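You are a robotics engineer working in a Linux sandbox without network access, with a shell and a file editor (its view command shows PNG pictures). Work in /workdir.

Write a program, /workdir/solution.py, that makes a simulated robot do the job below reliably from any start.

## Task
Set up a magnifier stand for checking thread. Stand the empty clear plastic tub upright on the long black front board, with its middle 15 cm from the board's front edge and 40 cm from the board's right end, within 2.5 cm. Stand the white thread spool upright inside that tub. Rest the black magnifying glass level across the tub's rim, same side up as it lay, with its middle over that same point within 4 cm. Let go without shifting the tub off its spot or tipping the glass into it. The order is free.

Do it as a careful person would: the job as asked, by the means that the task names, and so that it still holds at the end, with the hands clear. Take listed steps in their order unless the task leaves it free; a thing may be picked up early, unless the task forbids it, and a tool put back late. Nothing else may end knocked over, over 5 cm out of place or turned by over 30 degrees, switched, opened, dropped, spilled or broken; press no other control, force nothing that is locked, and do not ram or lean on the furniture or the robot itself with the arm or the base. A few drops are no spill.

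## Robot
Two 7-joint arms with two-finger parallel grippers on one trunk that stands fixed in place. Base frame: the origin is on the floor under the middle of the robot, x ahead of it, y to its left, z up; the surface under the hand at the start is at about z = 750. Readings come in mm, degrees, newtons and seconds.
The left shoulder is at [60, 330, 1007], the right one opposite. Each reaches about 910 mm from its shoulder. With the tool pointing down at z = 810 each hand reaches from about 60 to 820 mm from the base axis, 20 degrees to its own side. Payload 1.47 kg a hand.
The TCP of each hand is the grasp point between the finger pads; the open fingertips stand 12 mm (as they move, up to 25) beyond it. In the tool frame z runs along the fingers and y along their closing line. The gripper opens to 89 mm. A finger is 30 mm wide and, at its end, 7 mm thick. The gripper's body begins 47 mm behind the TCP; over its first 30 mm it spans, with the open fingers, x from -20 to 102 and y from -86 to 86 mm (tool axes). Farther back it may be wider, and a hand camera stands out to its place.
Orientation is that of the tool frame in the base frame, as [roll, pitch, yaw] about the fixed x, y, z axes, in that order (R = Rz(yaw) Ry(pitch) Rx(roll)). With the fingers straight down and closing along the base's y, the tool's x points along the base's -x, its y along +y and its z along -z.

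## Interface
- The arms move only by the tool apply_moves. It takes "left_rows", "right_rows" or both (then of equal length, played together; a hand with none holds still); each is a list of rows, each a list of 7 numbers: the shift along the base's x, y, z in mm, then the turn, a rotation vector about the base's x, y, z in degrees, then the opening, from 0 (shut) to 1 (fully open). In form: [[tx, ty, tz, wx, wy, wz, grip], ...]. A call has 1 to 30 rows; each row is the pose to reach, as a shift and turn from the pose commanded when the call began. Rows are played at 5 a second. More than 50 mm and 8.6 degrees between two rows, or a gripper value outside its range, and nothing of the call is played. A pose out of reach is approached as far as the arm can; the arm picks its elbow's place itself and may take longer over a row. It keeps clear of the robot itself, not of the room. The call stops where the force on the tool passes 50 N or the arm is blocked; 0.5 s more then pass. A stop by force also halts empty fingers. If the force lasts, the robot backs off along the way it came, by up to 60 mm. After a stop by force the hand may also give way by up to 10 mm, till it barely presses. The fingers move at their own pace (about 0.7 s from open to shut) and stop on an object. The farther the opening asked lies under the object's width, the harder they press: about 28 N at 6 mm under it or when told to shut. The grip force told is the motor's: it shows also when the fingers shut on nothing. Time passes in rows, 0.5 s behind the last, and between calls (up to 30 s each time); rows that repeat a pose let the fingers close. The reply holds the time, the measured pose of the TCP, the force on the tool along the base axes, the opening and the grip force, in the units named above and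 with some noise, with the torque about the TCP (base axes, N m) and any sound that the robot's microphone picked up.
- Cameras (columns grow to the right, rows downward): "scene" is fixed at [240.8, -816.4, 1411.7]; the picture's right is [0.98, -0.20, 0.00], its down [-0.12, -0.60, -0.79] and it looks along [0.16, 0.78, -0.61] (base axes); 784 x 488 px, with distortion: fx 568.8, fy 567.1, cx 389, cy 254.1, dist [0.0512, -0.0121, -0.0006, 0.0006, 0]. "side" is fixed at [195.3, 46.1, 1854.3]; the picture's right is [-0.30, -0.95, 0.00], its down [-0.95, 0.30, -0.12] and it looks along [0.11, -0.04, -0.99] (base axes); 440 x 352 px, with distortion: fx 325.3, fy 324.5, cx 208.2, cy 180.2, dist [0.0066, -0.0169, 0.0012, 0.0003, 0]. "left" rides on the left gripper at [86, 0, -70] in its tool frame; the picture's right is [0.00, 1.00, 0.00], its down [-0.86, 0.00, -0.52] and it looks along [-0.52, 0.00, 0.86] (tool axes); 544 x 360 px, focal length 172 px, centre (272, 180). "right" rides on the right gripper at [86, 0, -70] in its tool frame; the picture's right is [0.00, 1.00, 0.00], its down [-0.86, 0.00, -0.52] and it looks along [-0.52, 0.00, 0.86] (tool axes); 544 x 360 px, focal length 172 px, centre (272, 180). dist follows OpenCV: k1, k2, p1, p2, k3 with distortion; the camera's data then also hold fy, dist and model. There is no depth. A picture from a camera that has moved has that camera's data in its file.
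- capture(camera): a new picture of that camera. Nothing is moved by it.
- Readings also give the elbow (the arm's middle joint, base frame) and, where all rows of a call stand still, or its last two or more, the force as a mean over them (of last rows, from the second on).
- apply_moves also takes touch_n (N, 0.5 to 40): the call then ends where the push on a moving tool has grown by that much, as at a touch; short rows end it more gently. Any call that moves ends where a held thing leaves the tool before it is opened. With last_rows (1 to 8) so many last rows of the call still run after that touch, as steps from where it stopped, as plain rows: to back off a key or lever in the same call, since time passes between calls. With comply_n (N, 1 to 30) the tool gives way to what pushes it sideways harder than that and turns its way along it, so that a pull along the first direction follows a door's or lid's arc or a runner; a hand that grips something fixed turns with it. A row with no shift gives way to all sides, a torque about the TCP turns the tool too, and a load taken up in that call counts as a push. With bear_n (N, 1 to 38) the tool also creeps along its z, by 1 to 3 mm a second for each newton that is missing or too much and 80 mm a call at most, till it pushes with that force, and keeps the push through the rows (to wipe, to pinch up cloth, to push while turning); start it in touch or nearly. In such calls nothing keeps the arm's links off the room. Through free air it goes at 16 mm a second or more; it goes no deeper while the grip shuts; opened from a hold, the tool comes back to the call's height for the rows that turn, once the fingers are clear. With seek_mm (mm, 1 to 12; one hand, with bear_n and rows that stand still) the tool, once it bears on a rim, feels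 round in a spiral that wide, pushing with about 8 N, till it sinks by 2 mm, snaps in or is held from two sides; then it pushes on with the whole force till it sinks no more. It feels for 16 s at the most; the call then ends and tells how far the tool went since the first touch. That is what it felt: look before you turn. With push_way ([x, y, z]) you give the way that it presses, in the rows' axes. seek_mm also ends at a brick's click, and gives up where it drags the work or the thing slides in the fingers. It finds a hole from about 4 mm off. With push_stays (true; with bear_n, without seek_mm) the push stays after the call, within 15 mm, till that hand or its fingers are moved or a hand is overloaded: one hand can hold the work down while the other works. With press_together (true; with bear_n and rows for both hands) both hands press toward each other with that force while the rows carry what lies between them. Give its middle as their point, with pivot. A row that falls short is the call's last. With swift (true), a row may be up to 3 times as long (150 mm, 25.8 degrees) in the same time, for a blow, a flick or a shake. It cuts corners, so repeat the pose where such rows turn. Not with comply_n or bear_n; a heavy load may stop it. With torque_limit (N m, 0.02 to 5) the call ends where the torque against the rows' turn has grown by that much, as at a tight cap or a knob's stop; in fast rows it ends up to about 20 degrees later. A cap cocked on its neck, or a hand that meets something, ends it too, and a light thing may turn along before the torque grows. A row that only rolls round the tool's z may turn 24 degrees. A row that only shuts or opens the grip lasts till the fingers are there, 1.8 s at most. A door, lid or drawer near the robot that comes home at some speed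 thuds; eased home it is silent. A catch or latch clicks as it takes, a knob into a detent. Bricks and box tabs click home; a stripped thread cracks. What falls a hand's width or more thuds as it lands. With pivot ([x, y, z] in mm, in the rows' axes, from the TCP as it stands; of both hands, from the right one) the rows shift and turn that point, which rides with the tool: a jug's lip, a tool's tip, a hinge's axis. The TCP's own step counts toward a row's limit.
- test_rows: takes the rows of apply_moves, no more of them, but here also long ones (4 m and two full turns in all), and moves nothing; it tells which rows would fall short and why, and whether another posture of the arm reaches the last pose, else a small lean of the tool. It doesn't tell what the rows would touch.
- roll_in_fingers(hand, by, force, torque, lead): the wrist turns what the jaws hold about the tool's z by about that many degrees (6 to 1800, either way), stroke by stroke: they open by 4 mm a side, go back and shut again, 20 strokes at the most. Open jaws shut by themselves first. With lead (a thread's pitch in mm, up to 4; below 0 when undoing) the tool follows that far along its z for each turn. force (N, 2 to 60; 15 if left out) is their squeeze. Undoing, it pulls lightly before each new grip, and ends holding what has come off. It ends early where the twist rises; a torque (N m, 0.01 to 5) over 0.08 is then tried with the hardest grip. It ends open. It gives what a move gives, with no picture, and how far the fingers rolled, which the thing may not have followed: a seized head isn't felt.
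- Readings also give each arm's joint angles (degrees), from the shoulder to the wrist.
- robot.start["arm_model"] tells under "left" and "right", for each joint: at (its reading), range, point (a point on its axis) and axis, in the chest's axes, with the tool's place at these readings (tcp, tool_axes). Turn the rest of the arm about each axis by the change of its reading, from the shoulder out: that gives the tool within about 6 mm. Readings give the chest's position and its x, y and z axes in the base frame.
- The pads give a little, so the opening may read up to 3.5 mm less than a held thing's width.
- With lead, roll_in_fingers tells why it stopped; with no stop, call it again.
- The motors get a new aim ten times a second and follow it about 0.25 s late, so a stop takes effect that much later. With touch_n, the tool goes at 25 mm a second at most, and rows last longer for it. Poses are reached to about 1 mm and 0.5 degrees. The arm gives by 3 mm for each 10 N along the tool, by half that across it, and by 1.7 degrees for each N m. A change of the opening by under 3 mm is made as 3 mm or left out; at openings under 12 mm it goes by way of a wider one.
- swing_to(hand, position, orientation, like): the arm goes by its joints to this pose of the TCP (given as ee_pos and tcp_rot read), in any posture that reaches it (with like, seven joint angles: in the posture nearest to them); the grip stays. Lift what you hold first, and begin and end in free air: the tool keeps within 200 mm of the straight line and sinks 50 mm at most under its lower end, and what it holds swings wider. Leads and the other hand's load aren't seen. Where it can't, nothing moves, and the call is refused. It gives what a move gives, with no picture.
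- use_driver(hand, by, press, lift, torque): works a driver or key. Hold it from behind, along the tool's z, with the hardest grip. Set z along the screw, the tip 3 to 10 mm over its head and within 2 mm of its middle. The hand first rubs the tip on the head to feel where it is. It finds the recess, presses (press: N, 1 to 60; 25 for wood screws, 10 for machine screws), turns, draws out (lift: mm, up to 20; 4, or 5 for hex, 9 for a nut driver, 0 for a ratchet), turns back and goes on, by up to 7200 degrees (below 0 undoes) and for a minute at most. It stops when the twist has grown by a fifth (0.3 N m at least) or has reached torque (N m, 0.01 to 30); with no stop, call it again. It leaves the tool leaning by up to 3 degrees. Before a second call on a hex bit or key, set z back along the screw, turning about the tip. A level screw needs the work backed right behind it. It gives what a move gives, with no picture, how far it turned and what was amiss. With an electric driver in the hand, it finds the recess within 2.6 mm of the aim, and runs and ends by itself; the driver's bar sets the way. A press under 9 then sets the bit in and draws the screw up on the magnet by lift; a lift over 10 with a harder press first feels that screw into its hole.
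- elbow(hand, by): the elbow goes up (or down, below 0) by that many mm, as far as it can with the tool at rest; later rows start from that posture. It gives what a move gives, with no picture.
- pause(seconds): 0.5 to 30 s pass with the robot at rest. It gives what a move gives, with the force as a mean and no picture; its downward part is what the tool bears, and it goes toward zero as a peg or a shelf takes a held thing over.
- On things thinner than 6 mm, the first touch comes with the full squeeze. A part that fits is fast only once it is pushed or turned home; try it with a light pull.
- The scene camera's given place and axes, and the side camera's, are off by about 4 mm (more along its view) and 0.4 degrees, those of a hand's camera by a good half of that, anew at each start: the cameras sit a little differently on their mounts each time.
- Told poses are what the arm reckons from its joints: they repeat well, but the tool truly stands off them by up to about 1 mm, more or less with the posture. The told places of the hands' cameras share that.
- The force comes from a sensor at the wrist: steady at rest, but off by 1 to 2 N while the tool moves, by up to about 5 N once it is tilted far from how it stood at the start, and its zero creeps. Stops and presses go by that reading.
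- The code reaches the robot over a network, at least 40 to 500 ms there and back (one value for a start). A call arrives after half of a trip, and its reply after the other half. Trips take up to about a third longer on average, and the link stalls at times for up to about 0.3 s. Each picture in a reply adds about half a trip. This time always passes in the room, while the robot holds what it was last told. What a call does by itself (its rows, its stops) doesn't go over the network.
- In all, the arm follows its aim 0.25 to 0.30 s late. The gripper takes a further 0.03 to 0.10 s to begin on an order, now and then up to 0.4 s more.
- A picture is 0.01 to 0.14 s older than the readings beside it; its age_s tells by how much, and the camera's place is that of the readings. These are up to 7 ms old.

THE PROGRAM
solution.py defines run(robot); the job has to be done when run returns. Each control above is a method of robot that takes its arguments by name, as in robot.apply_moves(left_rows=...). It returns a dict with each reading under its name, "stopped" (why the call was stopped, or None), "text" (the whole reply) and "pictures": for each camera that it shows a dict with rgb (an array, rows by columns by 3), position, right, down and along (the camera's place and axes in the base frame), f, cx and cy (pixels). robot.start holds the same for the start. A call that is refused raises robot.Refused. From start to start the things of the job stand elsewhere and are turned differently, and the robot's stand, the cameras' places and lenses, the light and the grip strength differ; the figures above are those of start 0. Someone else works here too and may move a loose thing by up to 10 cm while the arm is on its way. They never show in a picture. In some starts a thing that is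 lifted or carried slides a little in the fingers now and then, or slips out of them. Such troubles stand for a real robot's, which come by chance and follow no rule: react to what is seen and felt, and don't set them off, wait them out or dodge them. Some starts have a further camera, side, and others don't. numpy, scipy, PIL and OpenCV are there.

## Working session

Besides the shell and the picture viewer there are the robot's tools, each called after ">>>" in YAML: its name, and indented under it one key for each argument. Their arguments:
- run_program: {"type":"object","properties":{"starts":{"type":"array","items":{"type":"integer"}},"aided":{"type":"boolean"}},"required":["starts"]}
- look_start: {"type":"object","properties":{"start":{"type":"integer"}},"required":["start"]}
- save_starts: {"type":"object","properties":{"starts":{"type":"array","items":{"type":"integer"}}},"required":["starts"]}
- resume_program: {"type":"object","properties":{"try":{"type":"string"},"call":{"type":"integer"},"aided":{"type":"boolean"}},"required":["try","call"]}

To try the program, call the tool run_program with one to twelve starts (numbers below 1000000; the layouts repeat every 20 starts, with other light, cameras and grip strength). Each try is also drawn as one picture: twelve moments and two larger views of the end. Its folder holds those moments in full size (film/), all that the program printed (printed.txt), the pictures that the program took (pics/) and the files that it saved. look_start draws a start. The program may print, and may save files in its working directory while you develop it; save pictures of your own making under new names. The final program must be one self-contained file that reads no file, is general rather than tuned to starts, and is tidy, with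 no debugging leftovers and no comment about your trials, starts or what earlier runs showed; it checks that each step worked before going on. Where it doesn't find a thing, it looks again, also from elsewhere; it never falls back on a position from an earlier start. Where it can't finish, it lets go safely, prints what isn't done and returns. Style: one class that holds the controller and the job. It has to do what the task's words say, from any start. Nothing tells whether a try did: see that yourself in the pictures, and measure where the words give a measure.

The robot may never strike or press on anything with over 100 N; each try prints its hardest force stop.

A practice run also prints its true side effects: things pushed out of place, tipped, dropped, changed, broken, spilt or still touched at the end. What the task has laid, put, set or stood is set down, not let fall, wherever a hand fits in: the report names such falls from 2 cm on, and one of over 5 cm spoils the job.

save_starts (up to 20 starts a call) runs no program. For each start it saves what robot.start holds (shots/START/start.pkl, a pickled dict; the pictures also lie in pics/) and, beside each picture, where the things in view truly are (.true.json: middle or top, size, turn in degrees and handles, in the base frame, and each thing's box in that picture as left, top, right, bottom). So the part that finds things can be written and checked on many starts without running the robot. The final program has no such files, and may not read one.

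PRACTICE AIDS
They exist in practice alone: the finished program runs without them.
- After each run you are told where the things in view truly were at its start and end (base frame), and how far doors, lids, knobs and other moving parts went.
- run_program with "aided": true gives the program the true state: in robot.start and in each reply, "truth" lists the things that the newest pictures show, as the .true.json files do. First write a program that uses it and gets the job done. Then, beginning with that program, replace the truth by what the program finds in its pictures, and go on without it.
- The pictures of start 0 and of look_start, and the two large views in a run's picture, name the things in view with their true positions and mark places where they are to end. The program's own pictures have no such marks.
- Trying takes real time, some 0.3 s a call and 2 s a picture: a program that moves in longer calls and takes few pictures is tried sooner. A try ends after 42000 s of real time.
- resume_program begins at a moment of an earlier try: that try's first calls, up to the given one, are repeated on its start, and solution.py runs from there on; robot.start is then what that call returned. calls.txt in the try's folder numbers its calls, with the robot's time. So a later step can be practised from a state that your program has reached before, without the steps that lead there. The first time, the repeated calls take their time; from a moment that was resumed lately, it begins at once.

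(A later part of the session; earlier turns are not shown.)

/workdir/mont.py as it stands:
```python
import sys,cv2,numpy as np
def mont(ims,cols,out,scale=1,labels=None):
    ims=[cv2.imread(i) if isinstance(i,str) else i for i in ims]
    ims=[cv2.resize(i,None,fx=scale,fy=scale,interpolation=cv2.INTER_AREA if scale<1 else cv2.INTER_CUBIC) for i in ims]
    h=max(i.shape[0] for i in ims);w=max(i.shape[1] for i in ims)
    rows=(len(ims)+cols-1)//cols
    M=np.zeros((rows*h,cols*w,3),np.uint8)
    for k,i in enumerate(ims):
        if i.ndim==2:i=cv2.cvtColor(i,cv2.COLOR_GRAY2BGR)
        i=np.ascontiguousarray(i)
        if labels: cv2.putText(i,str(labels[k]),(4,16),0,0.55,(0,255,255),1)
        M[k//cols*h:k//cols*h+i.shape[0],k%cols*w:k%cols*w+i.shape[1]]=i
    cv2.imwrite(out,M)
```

View /workdir/v/scenes.png

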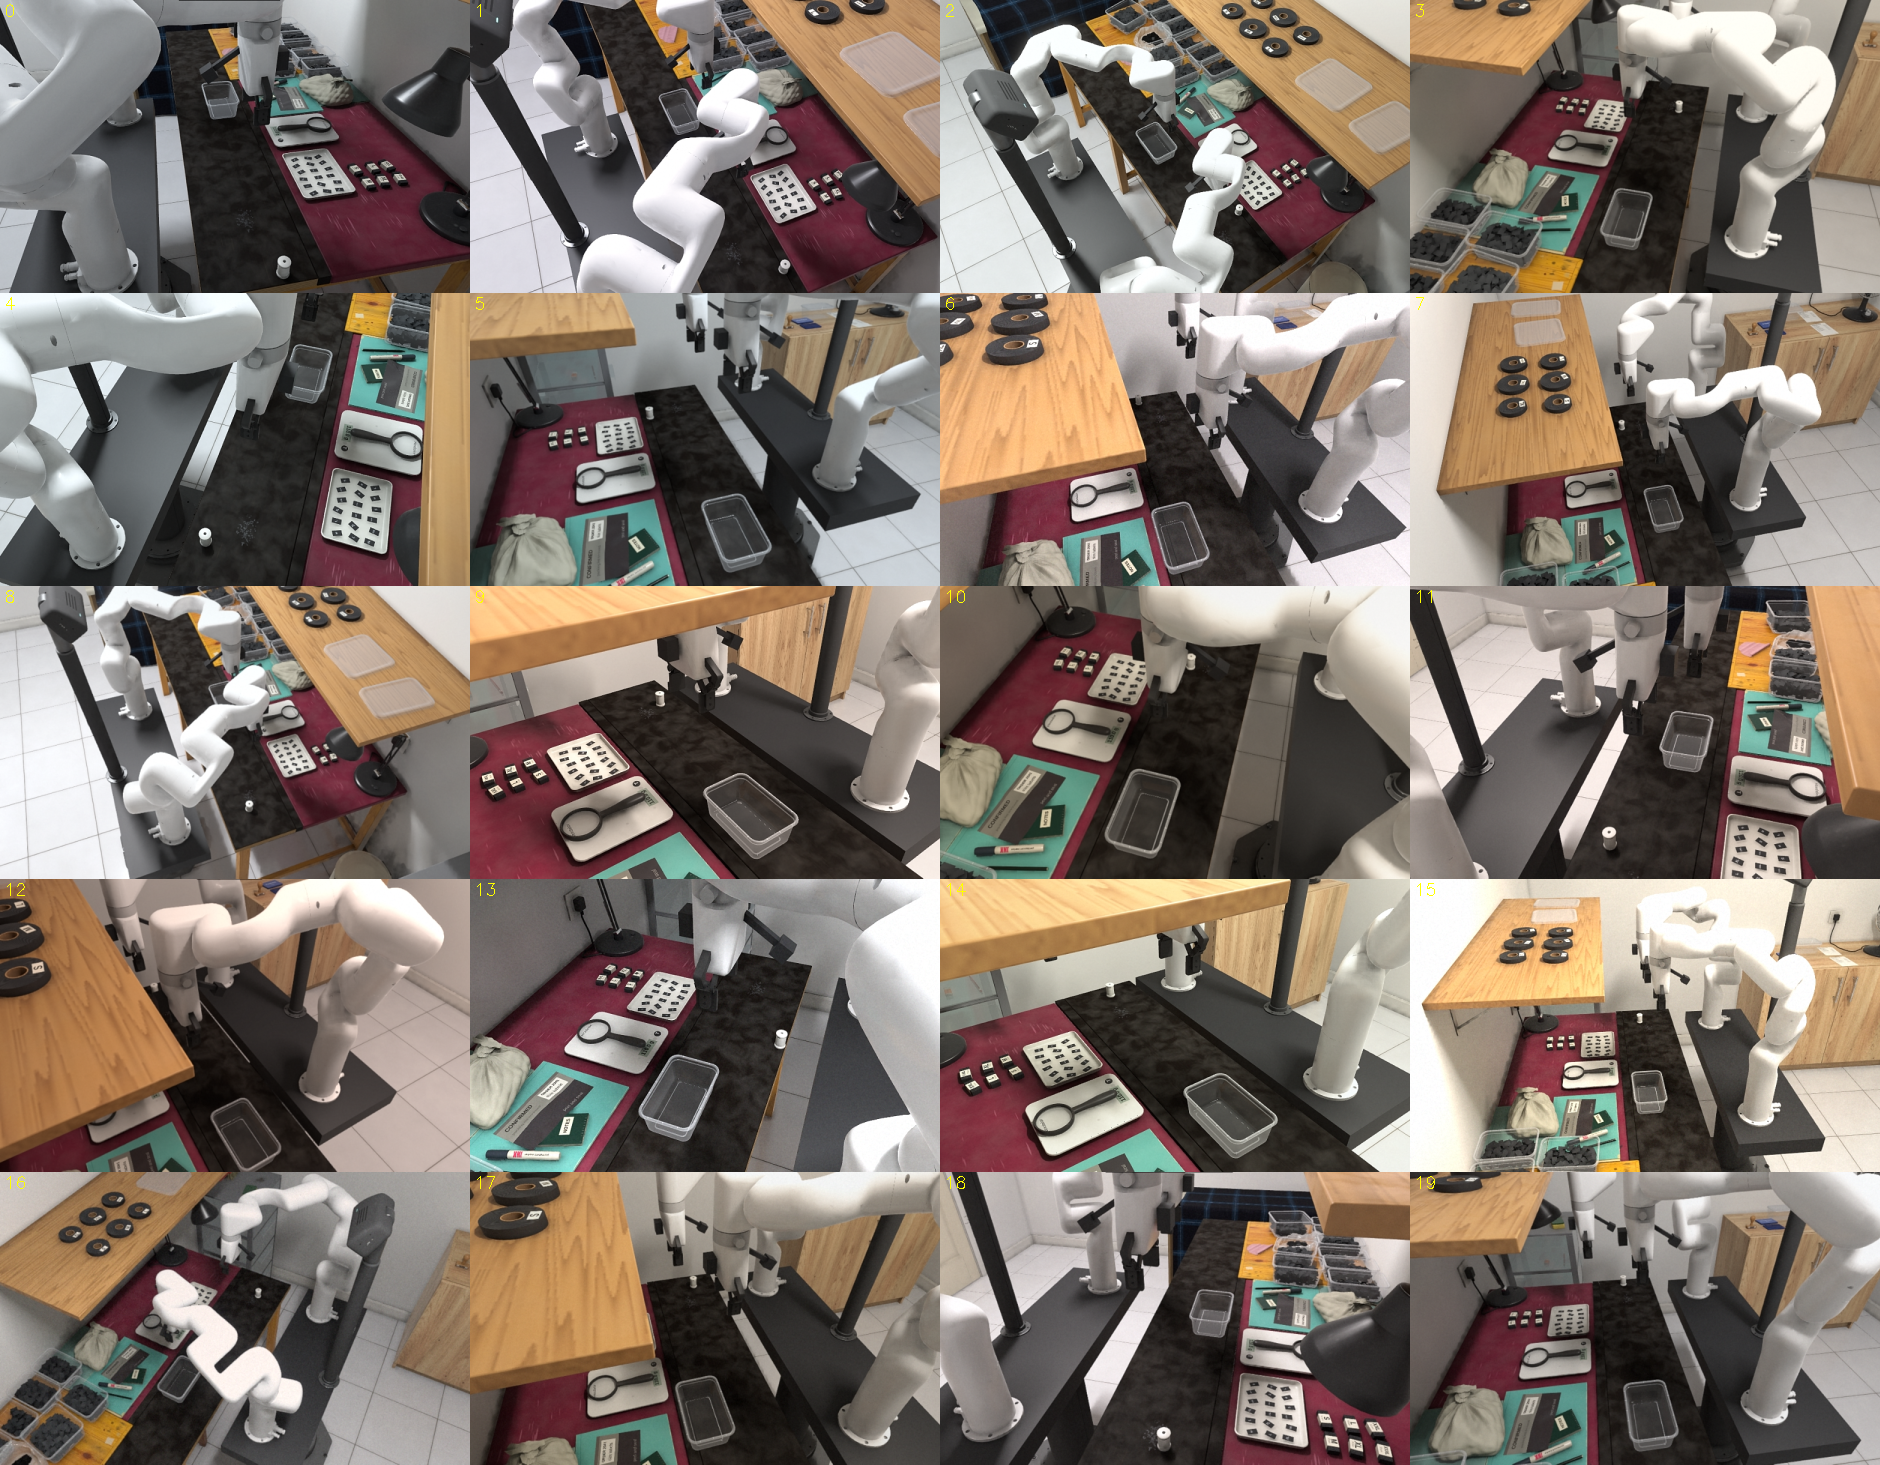

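View /workdir/v/rights.png

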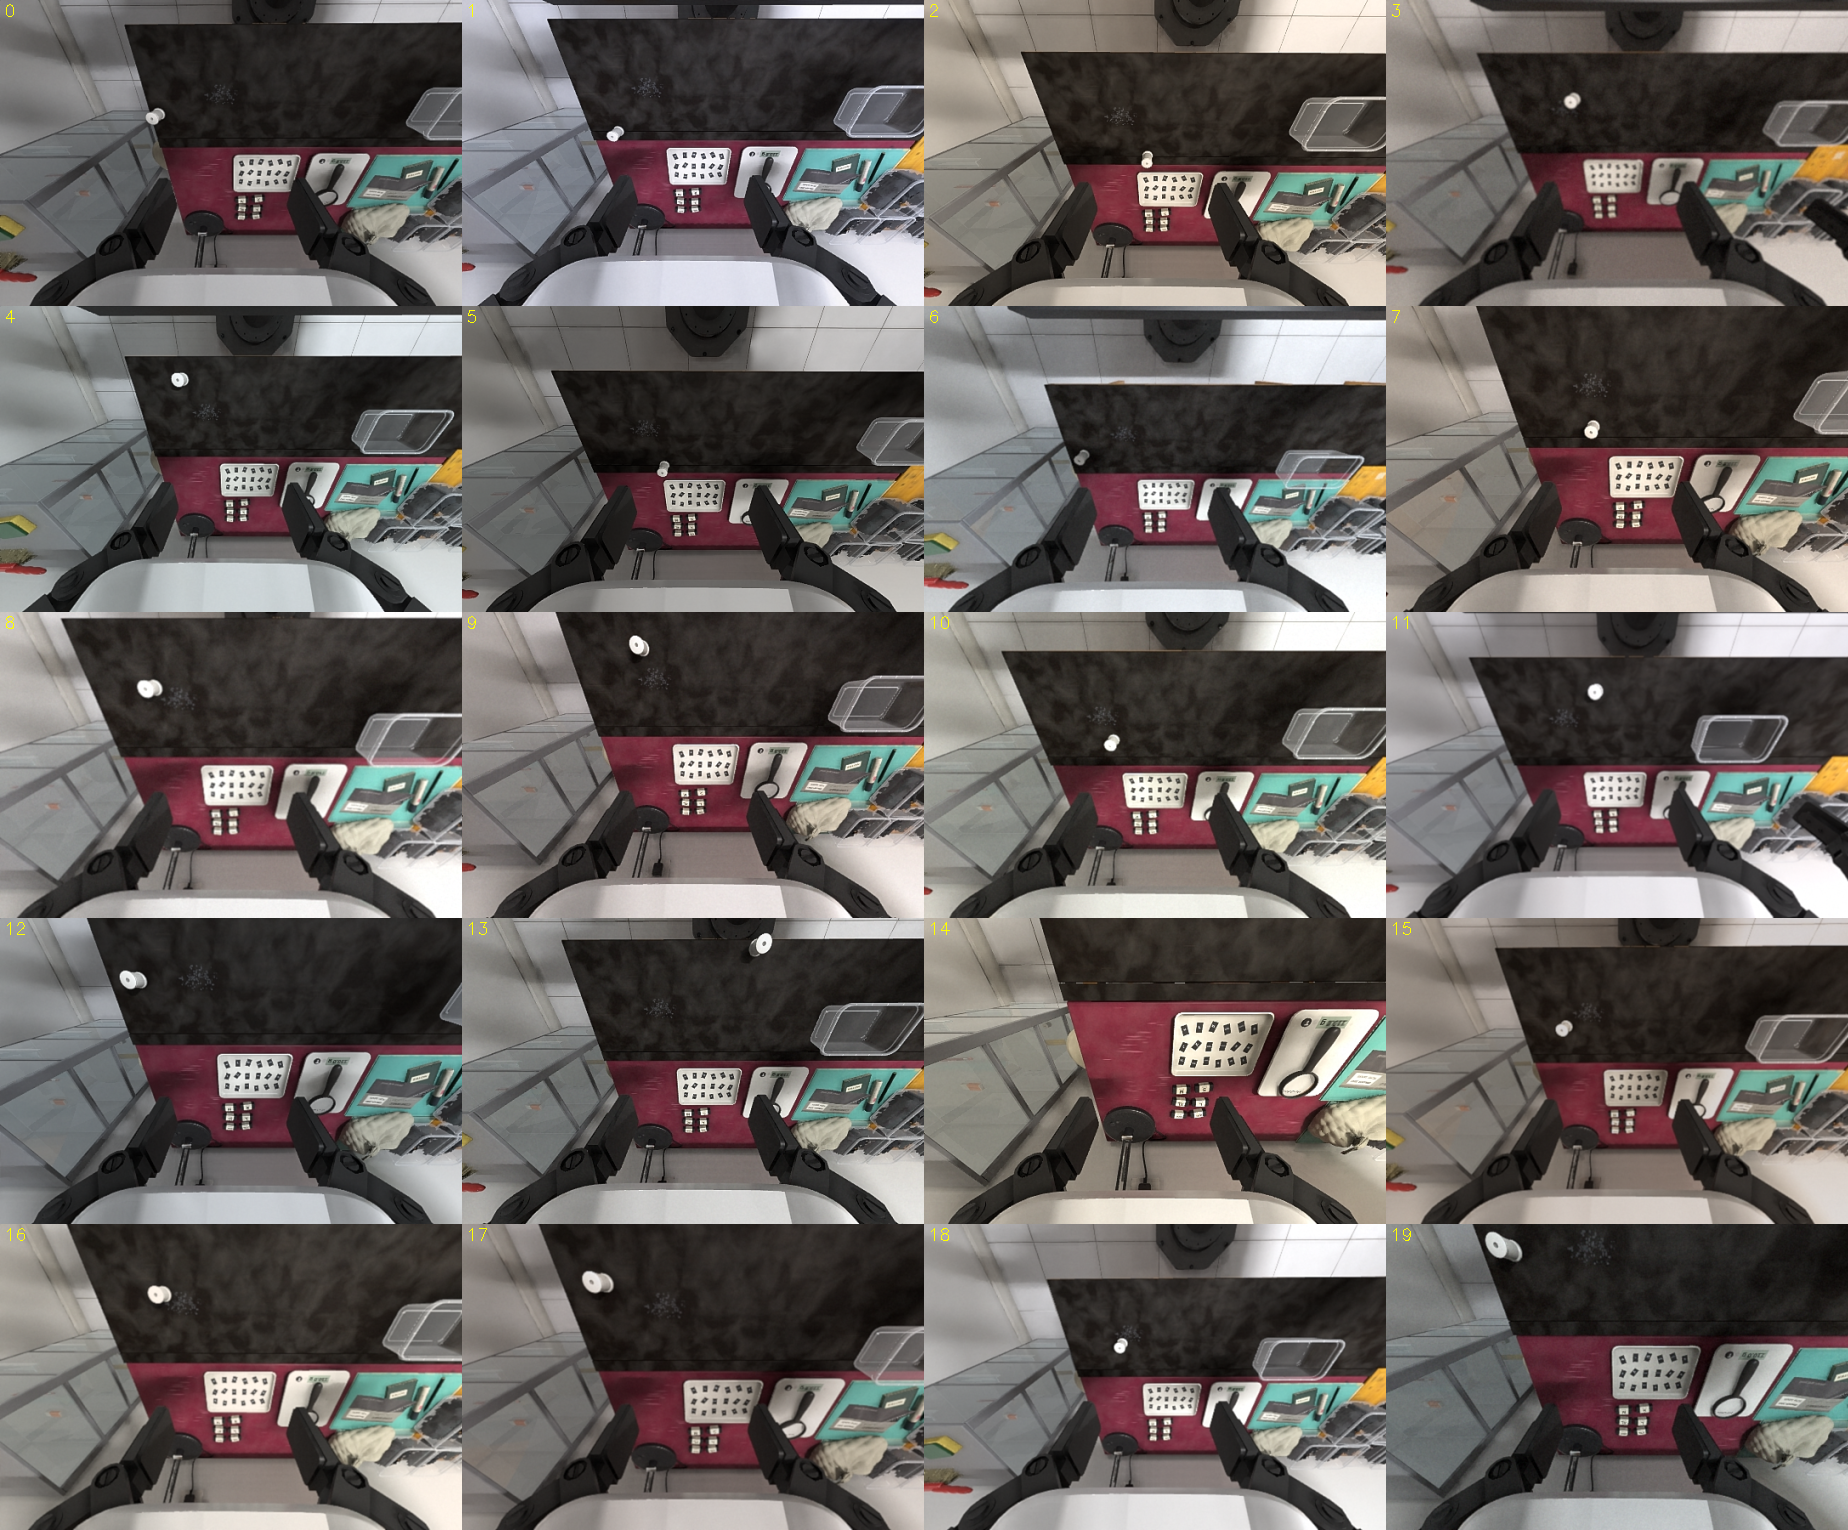

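View /workdir/v/lefts.png

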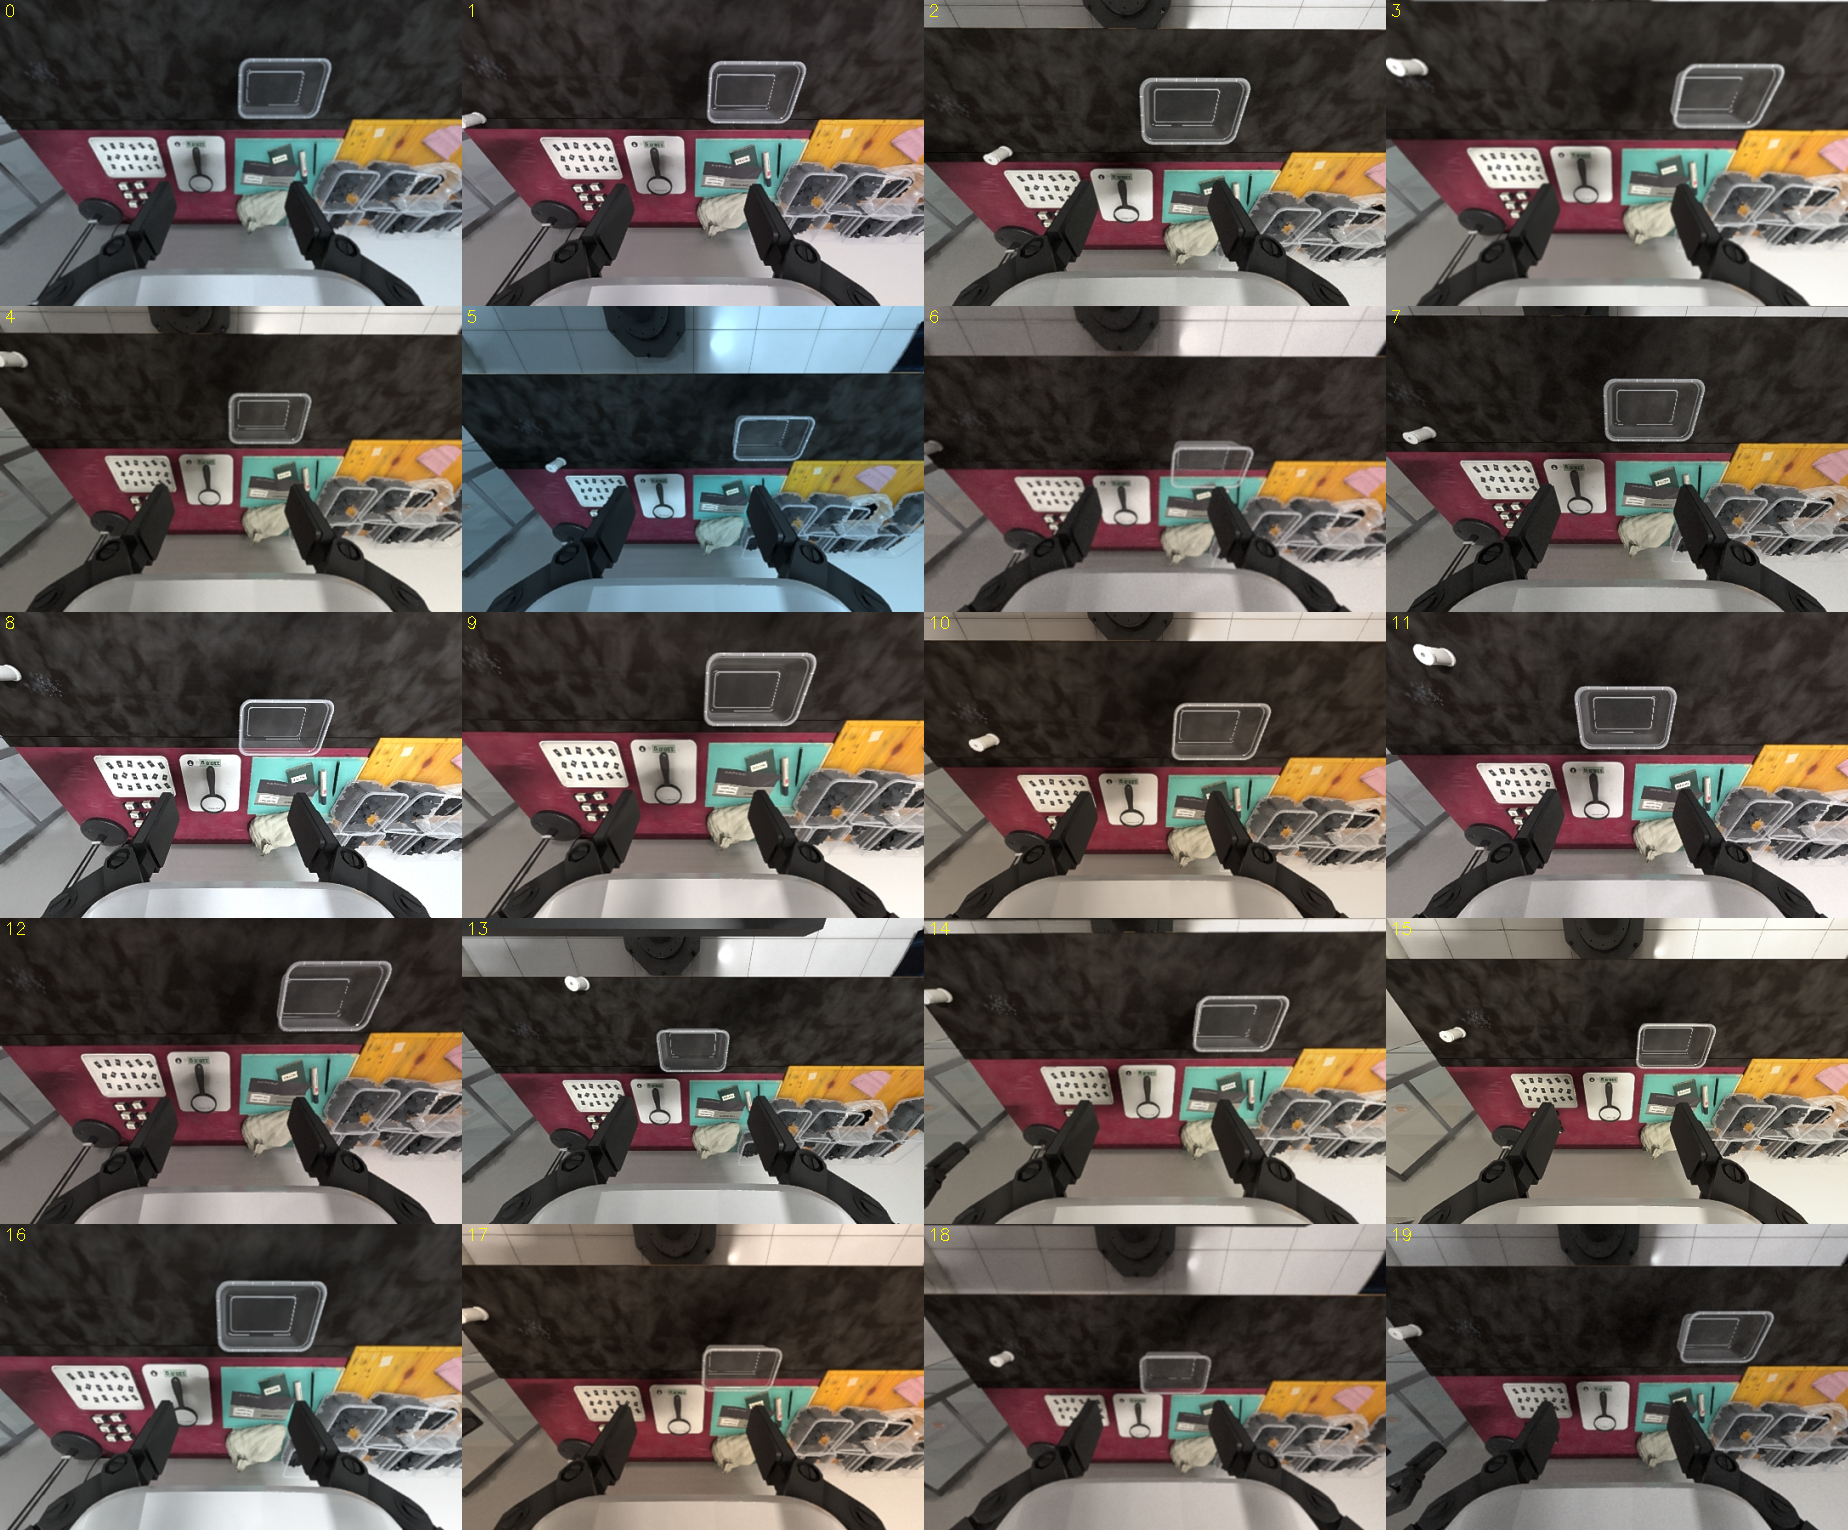

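```bash
cd /workdir; cat > base.py <<'E'
import numpy as np, cv2, pickle
from scipy.spatial.transform import Rotation as Rot
DOWN=np.diag([-1.,1,-1])
def down(yaw=0,pitch=0,roll=0):
    return Rot.from_euler('z',yaw,degrees=True).as_matrix()@Rot.from_euler('y',pitch,degrees=True).as_matrix()@Rot.from_euler('x',roll,degrees=True).as_matrix()@DOWN
class C:
    def __init__(s,robot):
        s.r=robot; s.st=robot.start; s.grip={h:min(1,s.st[h+'_grip_width']/88.8) for h in('left','right')}; s.T={}; s.note(s.st); s.n=0
    def note(s,st):
        s.st=st
        for t in st.get('truth',[]) if isinstance(st.get('truth'),list) else (st.get('truth') or {}).get('things',[]): s.T[t['name']]=t
    def pose(s,h):
        return np.array(s.st[h+'_ee_pos'],float),Rot.from_euler('xyz',s.st[h+'_tcp_rot'],degrees=True).as_matrix()
    def show(s,h,tag=''):
        st=s.st
        print(tag,h,'t',st['clock'],st[h+'_ee_pos'],st[h+'_tcp_rot'],'F',st[h+'_ft_force'],'M',st[h+'_wrist_torque'],'w',st[h+'_grip_width'],st[h+'_grasp_force'],'stop',st['stopped'],'J',st[h+'_joint angles'],[l for l in st['text'].split('\n') if 'sound' in l])
    def move(s,h,p=None,R=None,g=None,step=40,hold=0,tag='',**kw):
        p0,R0=s.pose(h)
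        d=np.zeros(3) if p is None else np.array(p,float)-p0
        w=np.zeros(3) if R is None else Rot.from_matrix(R@R0.T).as_rotvec(degrees=True)
        if g is not None: s.grip[h]=float(np.clip(g/89,0,1))
        n=int(max(1,np.ceil(np.linalg.norm(d)/step),np.ceil(np.linalg.norm(w)/8)))
        n=min(n,30-hold)
        rows=[[*map(float,d*k/n),*map(float,w*k/n),s.grip[h]] for k in range(1,n+1)]
        rows+=[rows[-1]]*hold
        s.note(s.r.apply_moves(**{h+'_rows':rows},**kw)); s.show(h,tag); return s.st
    def cap(s,c):
        st=s.r.capture(camera=c); s.note({**s.st,**st}); return st['pictures'][c]
E
cat base.py > solution.py; cat >> solution.py <<'E'
def run(robot):
    c=C(robot); print(type(robot.start['truth']))
    tub=np.array(c.T['weighing tub']['centre']); sp=np.array(c.T['thread spool']['centre']); mg=np.array(c.T['magnifying glass']['centre'])
    st=c.move('right',[330,-330,1020],down()); print(st['text'],st.keys(),list(st['pictures']))
    st=robot.capture(camera='right'); print(st['text'],st.keys())
    c.move('right',[sp[0],sp[1],850],down()); c.cap('right')
    c.move('right',[sp[0]-60,sp[1],800],down()); c.cap('right')
    c.move('right',[330,-330,950],down())
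    c.move('left',[tub[0]+30,tub[1],900],down()); c.cap('left')
    c.move('left',[tub[0]+30,tub[1],845],down()); c.cap('left')
    c.move('left',[tub[0]-110,tub[1],845],down()); c.cap('left')
    c.move('left',[tub[0]-100,tub[1],775],down()); c.cap('left')
    c.move('left',[tub[0]-100,tub[1],900],down())
    c.move('left',[mg[0]-20,mg[1],900],down()); c.cap('left')
    c.move('left',[mg[0]-20,mg[1],830],down()); c.cap('left'); c.cap('scene')
    c.move('left',[mg[0]+30,mg[1],830],down()); c.cap('left')
    c.move('left',[mg[0],mg[1],830],down(-90)); c.cap('left'); c.cap('scene')
    c.move('left',[400,0,850],down())
    for g in (89,60,40,28,18,8,0):
        c.move('left',[400,0,782],down(),g=g,hold=3)
        c.move('left',[400,0,755],down(),step=2,touch_n=3,tag='touch %d'%g)
        c.move('left',[400,0,782],down())
        if g in(28,0): c.cap('left'); c.cap('scene')
    print(c.st['text'])
E
```

```text
(no output)
```

>>> run_program:
  starts: [0]
  aided: true

```text
start 0: the program ran to its end; ended at 75 s after 52 calls; force stops 0; side effects: none; picture: runs/002_start0/film.png
truly, at the start (base frame, mm): weighing tub middle [415.0, 314.0, 783.0], turned 0.0 degrees; dark front board top [375.0, 405.0, 750.0], turned -90.0 degrees; thread spool middle [428.0, -414.0, 771.0], turned 74.0 degrees; empty tub top [415.0, 314.0, 754.0], turned 0.0 degrees; magnifying glass middle [670.0, 100.0, 772.0], turned 0.0 degrees; size label middle [588.0, -195.0, 749.0], turned 20.0 degrees; size label middle [582.0, -165.0, 749.0], turned 0.0 degrees; tape roll middle [720.0, 260.0, 1327.0], turned -94.0 degrees; size label middle [581.0, -135.0, 749.0], turned -16.0 degrees; kitchen scale tare button middle [569.0, 45.0, 764.0], slid to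 -0.0 (shut 0.0, open 2.0); size label middle [586.0, -104.0, 749.0], turned 21.0 degrees; size label middle [627.0, -195.0, 749.0], turned -21.0 degrees; size label middle [622.0, -165.0, 749.0], turned -34.0 degrees; size label middle [581.0, -75.0, 749.0], turned 26.0 degrees; size label middle [626.0, -136.0, 749.0], turned 1.0 degrees; sorting tray middle [625.0, -120.0, 753.0], turned -90.0 degrees
truly, at the end (base frame, mm): weighing tub middle [415.0, 314.0, 783.0], turned 0.0 degrees; dark front board top [375.0, 405.0, 750.0], turned -90.0 degrees; thread spool middle [428.0, -414.0, 771.0], turned 74.0 degrees; empty tub top [415.0, 314.0, 754.0], turned 0.0 degrees; magnifying glass middle [670.0, 100.0, 772.0], turned 0.0 degrees; kitchen scale tare button middle [569.0, 45.0, 764.0], slid to -0.0 (shut 0.0, open 2.0); size label middle [587.0, -45.0, 749.0], turned 19.0 degrees; size label middle [581.0, -75.0, 749.0], turned 26.0 degrees; size label middle [586.0, -104.0, 749.0], turned 21.0 degrees; size label middle [581.0, -135.0, 749.0], turned -16.0 degrees; size label middle [630.0, -45.0, 749.0], turned -20.0 degrees; size label middle [626.0, -74.0, 749.0], turned -32.0 degrees; size label middle [582.0, -165.0, 749.0], turned 0.0 degrees; size label middle [625.0, -104.0, 749.0], turned -2.0 degrees; sorting tray middle [625.0, -120.0, 753.0], turned -90.0 degrees; size label middle [626.0, -136.0, 749.0], turned 1.0 degrees
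truly, parts that move: kitchen scale tare button slides from 0 (shut) to 2 (open) mm: -0 at the start, -0 to -0 on the way, -0 at the end
 left t 56.2 [400.1, -0.0, 775.1] [-179.6, -0.1, -179.7] F [0.0, 0.1, 0.5] M [0.03, 0.0, 0.0] w 28.1 0.4 stop stopped in row 5 (left hand): the force on the tool changed by as much as was asked; the commanded pose now lies on the row's line, as far along as the tool got J [-28.3, 91.8, 93.0, 121.0, -89.9, 93.1, -87.0] []
 left t 57.3 [399.8, -0.1, 781.7] [179.9, 0.0, 179.8] F [-0.2, 0.2, 0.1] M [-0.04, -0.04, 0.0] w 28.1 0.0 stop None J [-27.9, 91.0, 93.7, 120.8, -89.0, 93.8, -87.3] []
 left t 60.3 [399.7, 0.0, 782.6] [179.9, 0.0, 179.8] F [-0.2, 0.2, 0.0] M [-0.02, -0.03, -0.01] w 18.0 0.0 stop None J [-27.9, 91.0, 93.8, 120.8, -88.9, 93.8, -87.3] []
touch 18 left t 62.3 [400.2, -0.1, 775.2] [179.9, 0.0, 179.8] F [-0.3, 0.3, 0.3] M [-0.04, -0.03, 0.01] w 18.0 0.0 stop stopped in row 6 (left hand): the force on the tool changed by as much as was asked; the commanded pose now lies on the row's line, as far along as the tool got J [-27.9, 91.1, 92.8, 120.8, -89.5, 93.0, -87.4] []
 left t 63.4 [399.7, -0.4, 782.1] [-180.0, 0.0, -179.7] F [-0.1, 0.2, 0.2] M [-0.02, -0.01, 0.0] w 18.0 0.0 stop None J [-27.9, 90.6, 93.5, 120.7, -88.6, 93.4, -86.9] []
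 left t 65.1 [400.3, 0.5, 782.4] [180.0, 0.5, -179.7] F [-0.2, 0.2, 0.2] M [-0.02, -0.04, 0.0] w 7.9 0.0 stop None J [-28.2, 90.4, 93.5, 121.2, -89.0, 93.2, -86.7] []
touch 8 left t 67.2 [400.1, 0.9, 775.1] [179.9, 0.0, 179.8] F [-0.3, 0.3, 0.5] M [-0.01, -0.02, 0.01] w 7.9 0.1 stop stopped in row 6 (left hand): the force on the tool changed by as much as was asked; the commanded pose now lies on the row's line, as far along as the tool got J [-28.2, 90.7, 92.5, 120.9, -89.3, 92.6, -87.5] []
 left t 68.3 [399.7, -0.6, 782.2] [180.0, 0.0, -179.8] F [-0.7, 0.0, -0.3] M [0.0, -0.08, 0.0] w 7.9 0.2 stop None J [-27.9, 90.1, 93.3, 120.8, -88.4, 92.8, -86.9] []
 left t 70.2 [400.8, -0.3, 781.9] [-180.0, 0.0, 179.7] F [-0.1, 0.4, -0.1] M [-0.05, -0.01, 0.0] w 0.0 22.7 stop None J [-27.9, 90.1, 93.2, 120.6, -88.4, 92.8, -87.5] []
touch 0 left t 72.3 [400.5, -0.4, 774.2] [-180.0, 0.0, 179.7] F [-0.3, 0.2, 0.3] M [0.0, -0.02, -0.01] w 0.0 22.9 stop stopped in row 6 (left hand): the force on the tool changed by as much as was asked; the commanded pose now lies on the row's line, as far along as the tool got J [-28.0, 90.2, 92.2, 120.7, -89.0, 92.0, -87.5] []
 left t 73.5 [399.6, 1.0, 781.5] [-180.0, 0.0, -179.8] F [0.0, 0.1, -0.1] M [0.0, 0.0, 0.0] w 0.0 22.9 stop None J [-28.3, 89.6, 93.0, 121.1, -88.2, 92.4, -86.9] []
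taken
```

```bash
cd /workdir; ls runs/002_start0 runs/002_start0/pics; cut -c1-230 runs/002_start0/printed.txt | grep -v "^ left t [4-7]" | head -90
```

```text
runs/002_start0:
calls.txt
film
film.png
pics
printed.txt
solution.py

runs/002_start0/pics:
000_left.json
000_left.png
000_right.json
000_right.png
000_scene.json
000_scene.png
000_side.json
000_side.png
002_right.json
002_right.png
004_right.json
004_right.png
007_right.json
007_right.png
011_left.json
011_left.png
013_left.json
013_left.png
015_left.json
015_left.png
018_left.json
018_left.png
022_left.json
022_left.png
024_left.json
024_left.png
025_scene.json
025_scene.png
027_left.json
027_left.png
029_left.json
029_left.png
031_scene.json
031_scene.png
048_left.json
048_left.png
050_scene.json
050_scene.png
062_left.json
062_left.png
063_scene.json
063_scene.png
<class 'list'>
 right t 1.7 [328.9, -330.4, 1019.8] [180.0, 0.1, -180.0] F [-0.5, -0.2, -0.1] M [0.01, -0.06, 0.01] w 88.8 0.1 stop None J [60.3, -60.2, -38.5, 141.2, -32.8, 92.1, -142.7] []
clock: 1.7
left_ee_pos: [453.3, 206.6, 1081.1]
left_tcp_rot: [-180.0, 0.0, -179.9]
left_ft_force: [0.0, 0.1, 0.2]
left_wrist_torque: [-0.01, -0.02, 0.0]
left_grip_width: 88.8
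left_grasp_force: 0.1
left_joint angles: [64.1, -17.4, -39.6, 111.5, -11.1, 82.3, -152.5]
left_elbow: [68.9, 388.9, 1299.0]
right_ee_pos: [328.9, -330.4, 1019.8]
right_tcp_rot: [180.0, 0.1, -180.0]
right_ft_force: [-0.5, -0.2, -0.1]
right_wrist_torque: [0.01, -0.06, 0.01]
right_grip_width: 88.8
right_grasp_force: 0.1
right_joint angles: [60.3, -60.2, -38.5, 141.2, -32.8, 92.1, -142.7]
right_elbow: [-28.1, -548.9, 1188.1]
right joints allow a turn about the tool's z of: [360.0, -90.0]
chest position: [-0.1, 0.1, 1007.1]
chest axes: [[1.0, 0.0, 0.0001], [0.0, 1.0, 0.0], [-0.0001, 0.0, 1.0]] dict_keys(['stopped', 'text', 'clock', 'left_ee_pos', 'left_tcp_rot', 'left_ft_force', 'left_wrist_torque', 'left_grip_width', 'left_grasp_force', 'left_joint 
taken dict_keys(['stopped', 'text', 'taken', 'truth', 'pictures'])
 right t 4.6 [428.9, -414.0, 849.6] [-180.0, -0.3, 180.0] F [0.2, 0.2, 0.0] M [-0.03, 0.0, 0.02] w 88.8 0.0 stop None J [73.0, -50.4, -80.9, 140.5, -56.7, 65.8, -150.7] []
 right t 6.7 [367.8, -413.2, 800.7] [-179.9, 0.1, 179.9] F [0.4, 0.0, 0.1] M [0.01, 0.06, 0.01] w 88.8 0.0 stop None J [62.2, -52.7, -82.7, 153.6, -65.6, 60.1, -148.3] []
 right t 9.3 [330.2, -329.9, 950.1] [-179.8, 0.3, -180.0] F [0.1, -0.1, 0.0] M [0.02, 0.0, 0.01] w 88.8 0.1 stop None J [57.6, -60.7, -44.9, 151.5, -38.7, 82.1, -142.3] []
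 left t 11.5 [444.1, 314.6, 899.4] [-180.0, -0.1, -179.9] F [0.2, 0.4, 0.6] M [-0.04, 0.03, 0.0] w 88.8 0.1 stop None J [56.3, -18.1, -52.4, 140.0, -18.0, 52.8, -163.4] []
 left t 13.6 [445.5, 314.4, 845.5] [-180.0, -0.1, -179.9] F [0.0, 0.3, 0.2] M [-0.03, 0.01, 0.01] w 88.8 0.0 stop None J [60.4, -8.3, -58.3, 143.9, -10.8, 41.1, -169.3] []
 left t 16.0 [305.2, 313.5, 845.1] [180.0, 0.4, 179.9] F [-0.2, -0.2, 0.2] M [0.04, -0.06, 0.0] w 88.8 0.1 stop None J [38.7, -44.5, -40.6, 168.7, -34.9, 53.2, -150.4] []
 left t 17.9 [315.7, 313.6, 775.0] [179.8, -0.2, 179.6] F [0.0, 0.1, 0.0] M [-0.02, -0.01, 0.0] w 88.8 0.0 stop None J [45.4, -22.0, -52.2, 169.9, -37.3, 29.5, -151.4] []
 left t 20.2 [314.0, 314.0, 899.5] [179.9, 0.1, -179.8] F [0.3, 0.1, 0.0] M [-0.01, 0.03, 0.0] w 88.8 0.0 stop None J [40.4, -49.4, -35.7, 161.6, -29.3, 64.9, -151.1] []
 left t 23.4 [650.5, 99.5, 900.1] [-179.7, 0.0, -179.8] F [-0.1, 0.1, 0.1] M [-0.01, -0.02, 0.0] w 88.8 0.1 stop None J [46.6, 41.2, -37.3, 77.4, 25.6, 69.7, -172.4] []
 left t 25.4 [649.8, 100.4, 831.0] [180.0, -0.2, 179.9] F [-0.4, 0.0, 0.3] M [-0.01, -0.05, -0.01] w 88.8 0.1 stop None J [45.9, 45.3, -34.5, 81.9, 27.4, 61.5, -174.1] []
 left t 28.2 [700.0, 100.0, 829.2] [179.9, 0.1, 179.9] F [-0.2, 0.0, 0.3] M [0.0, -0.03, 0.0] w 88.8 0.1 stop None J [37.6, 55.2, -31.6, 63.2, 27.4, 68.3, -172.7] []
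 left t 31.3 [685.6, 102.6, 829.9] [-180.0, 0.0, 135.6] F [0.0, -0.1, -0.2] M [0.03, 0.0, 0.0] w 88.8 0.1 stop None J [-16.7, 88.2, 99.2, 65.8, -92.1, 99.2, -175.4] []
 left t 35.2 [399.1, -0.7, 850.0] [179.9, 0.2, -179.8] F [0.1, 0.2, 0.2] M [-0.03, 0.01, -0.01] w 88.8 0.1 stop None J [-26.0, 89.7, 103.2, 118.6, -83.4, 101.5, -86.4] []
 left t 37.1 [400.4, -0.5, 781.5] [-180.0, 0.0, 180.0] F [-0.1, 0.1, 0.2] M [-0.02, -0.02, 0.0] w 88.8 0.1 stop None J [-27.6, 93.9, 95.1, 120.6, -90.8, 96.4, -87.1] []
touch 89 left t 40.7 [400.2, -0.5, 762.2] [-180.0, 0.0, 180.0] F [-0.2, 0.4, 0.8] M [-0.05, 0.0, 0.0] w 88.8 0.3 stop stopped in row 13 (left hand): the force on the tool changed by as much as was asked; the commanded pose now lie
touch 60 left t 46.2 [400.1, -0.0, 771.0] [-180.0, -0.1, 179.8] F [-0.3, -0.1, 0.3] M [0.0, -0.04, 0.0] w 60.0 0.2 stop stopped in row 8 (left hand): the force on the tool changed by as much as was asked; the commanded pose now li
touch 40 left t 51.2 [400.6, -0.3, 774.1] [-180.0, -0.1, -179.7] F [-0.2, 0.0, 0.3] M [-0.01, 0.01, -0.01] w 40.1 0.5 stop stopped in row 6 (left hand): the force on the tool changed by as much as was asked; the commanded pose now
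touch 28 left t 56.2 [400.1, -0.0, 775.1] [-179.6, -0.1, -179.7] F [0.0, 0.1, 0.5] M [0.03, 0.0, 0.0] w 28.1 0.4 stop stopped in row 5 (left hand): the force on the tool changed by as much as was asked; the commanded pose now lies
touch 18 left t 62.3 [400.2, -0.1, 775.2] [179.9, 0.0, 179.8] F [-0.3, 0.3, 0.3] M [-0.04, -0.03, 0.01] w 18.0 0.0 stop stopped in row 6 (left hand): the force on the tool changed by as much as was asked; the commanded pose now li
touch 8 left t 67.2 [400.1, 0.9, 775.1] [179.9, 0.0, 179.8] F [-0.3, 0.3, 0.5] M [-0.01, -0.02, 0.01] w 7.9 0.1 stop stopped in row 6 (left hand): the force on the tool changed by as much as was asked; the commanded pose now lies 
touch 0 left t 72.3 [400.5, -0.4, 774.2] [-180.0, 0.0, 179.7] F [-0.3, 0.2, 0.3] M [0.0, -0.02, -0.01] w 0.0 22.9 stop stopped in row 6 (left hand): the force on the tool changed by as much as was asked; the commanded pose now lie
taken
```

View /workdir/runs/002_start0/film.png

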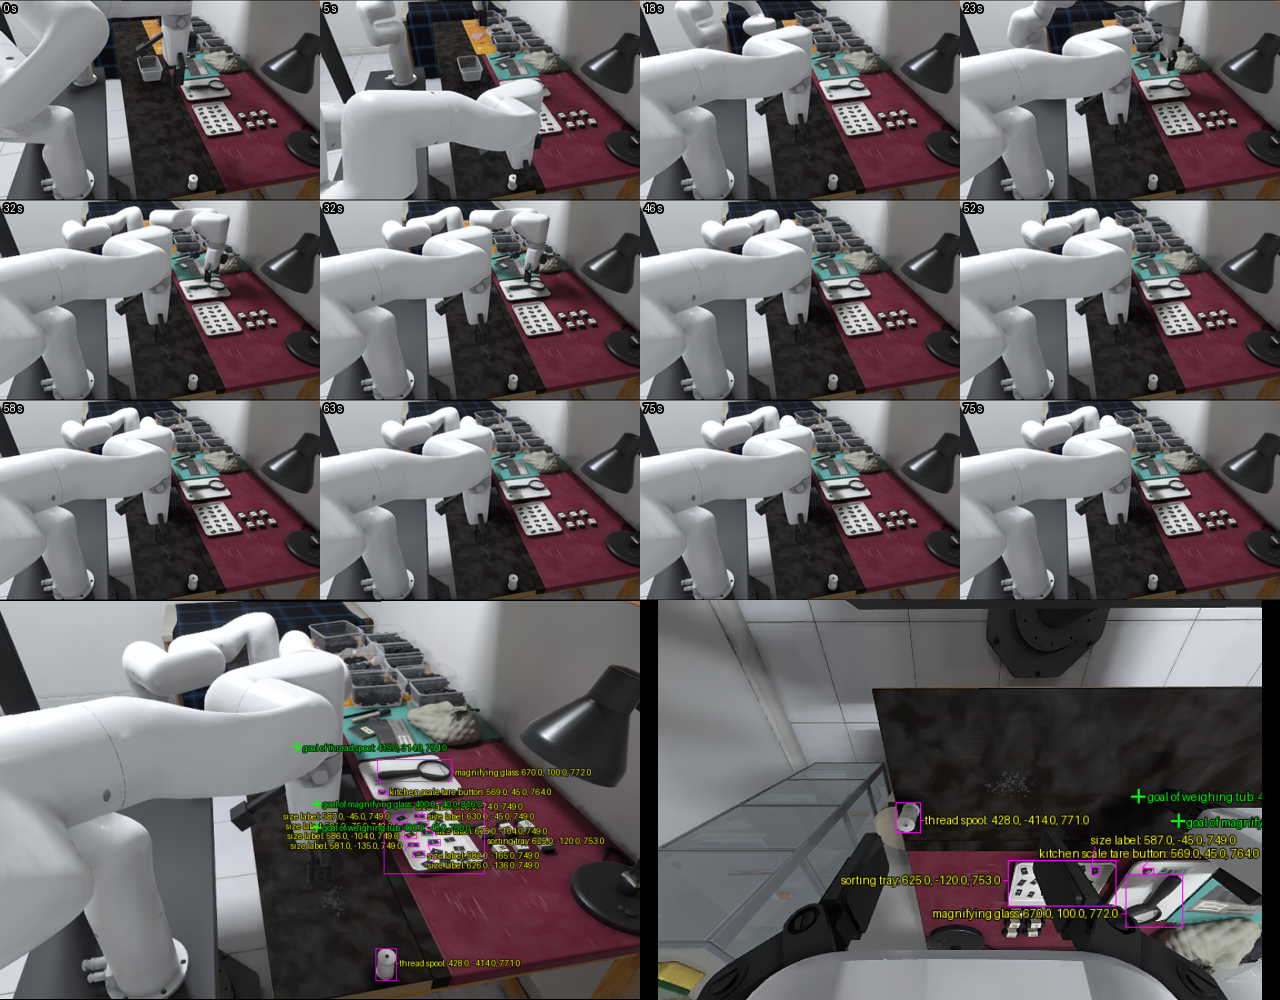

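```bash
cd /workdir; python3 -c "
from mont import *
d='runs/002_start0/pics/'
n=['011_left','013_left','015_left','018_left']
mont([d+i+'.png' for i in n],2,'v/a.png',1.7,n)
n=['022_left','024_left','027_left','029_left']
mont([d+i+'.png' for i in n],2,'v/b.png',1.7,n)
n=['002_right','004_right','007_right','048_left']
mont([d+i+'.png' for i in n],2,'v/c.png',1.3,n)
"
```

```text
(no output)
```

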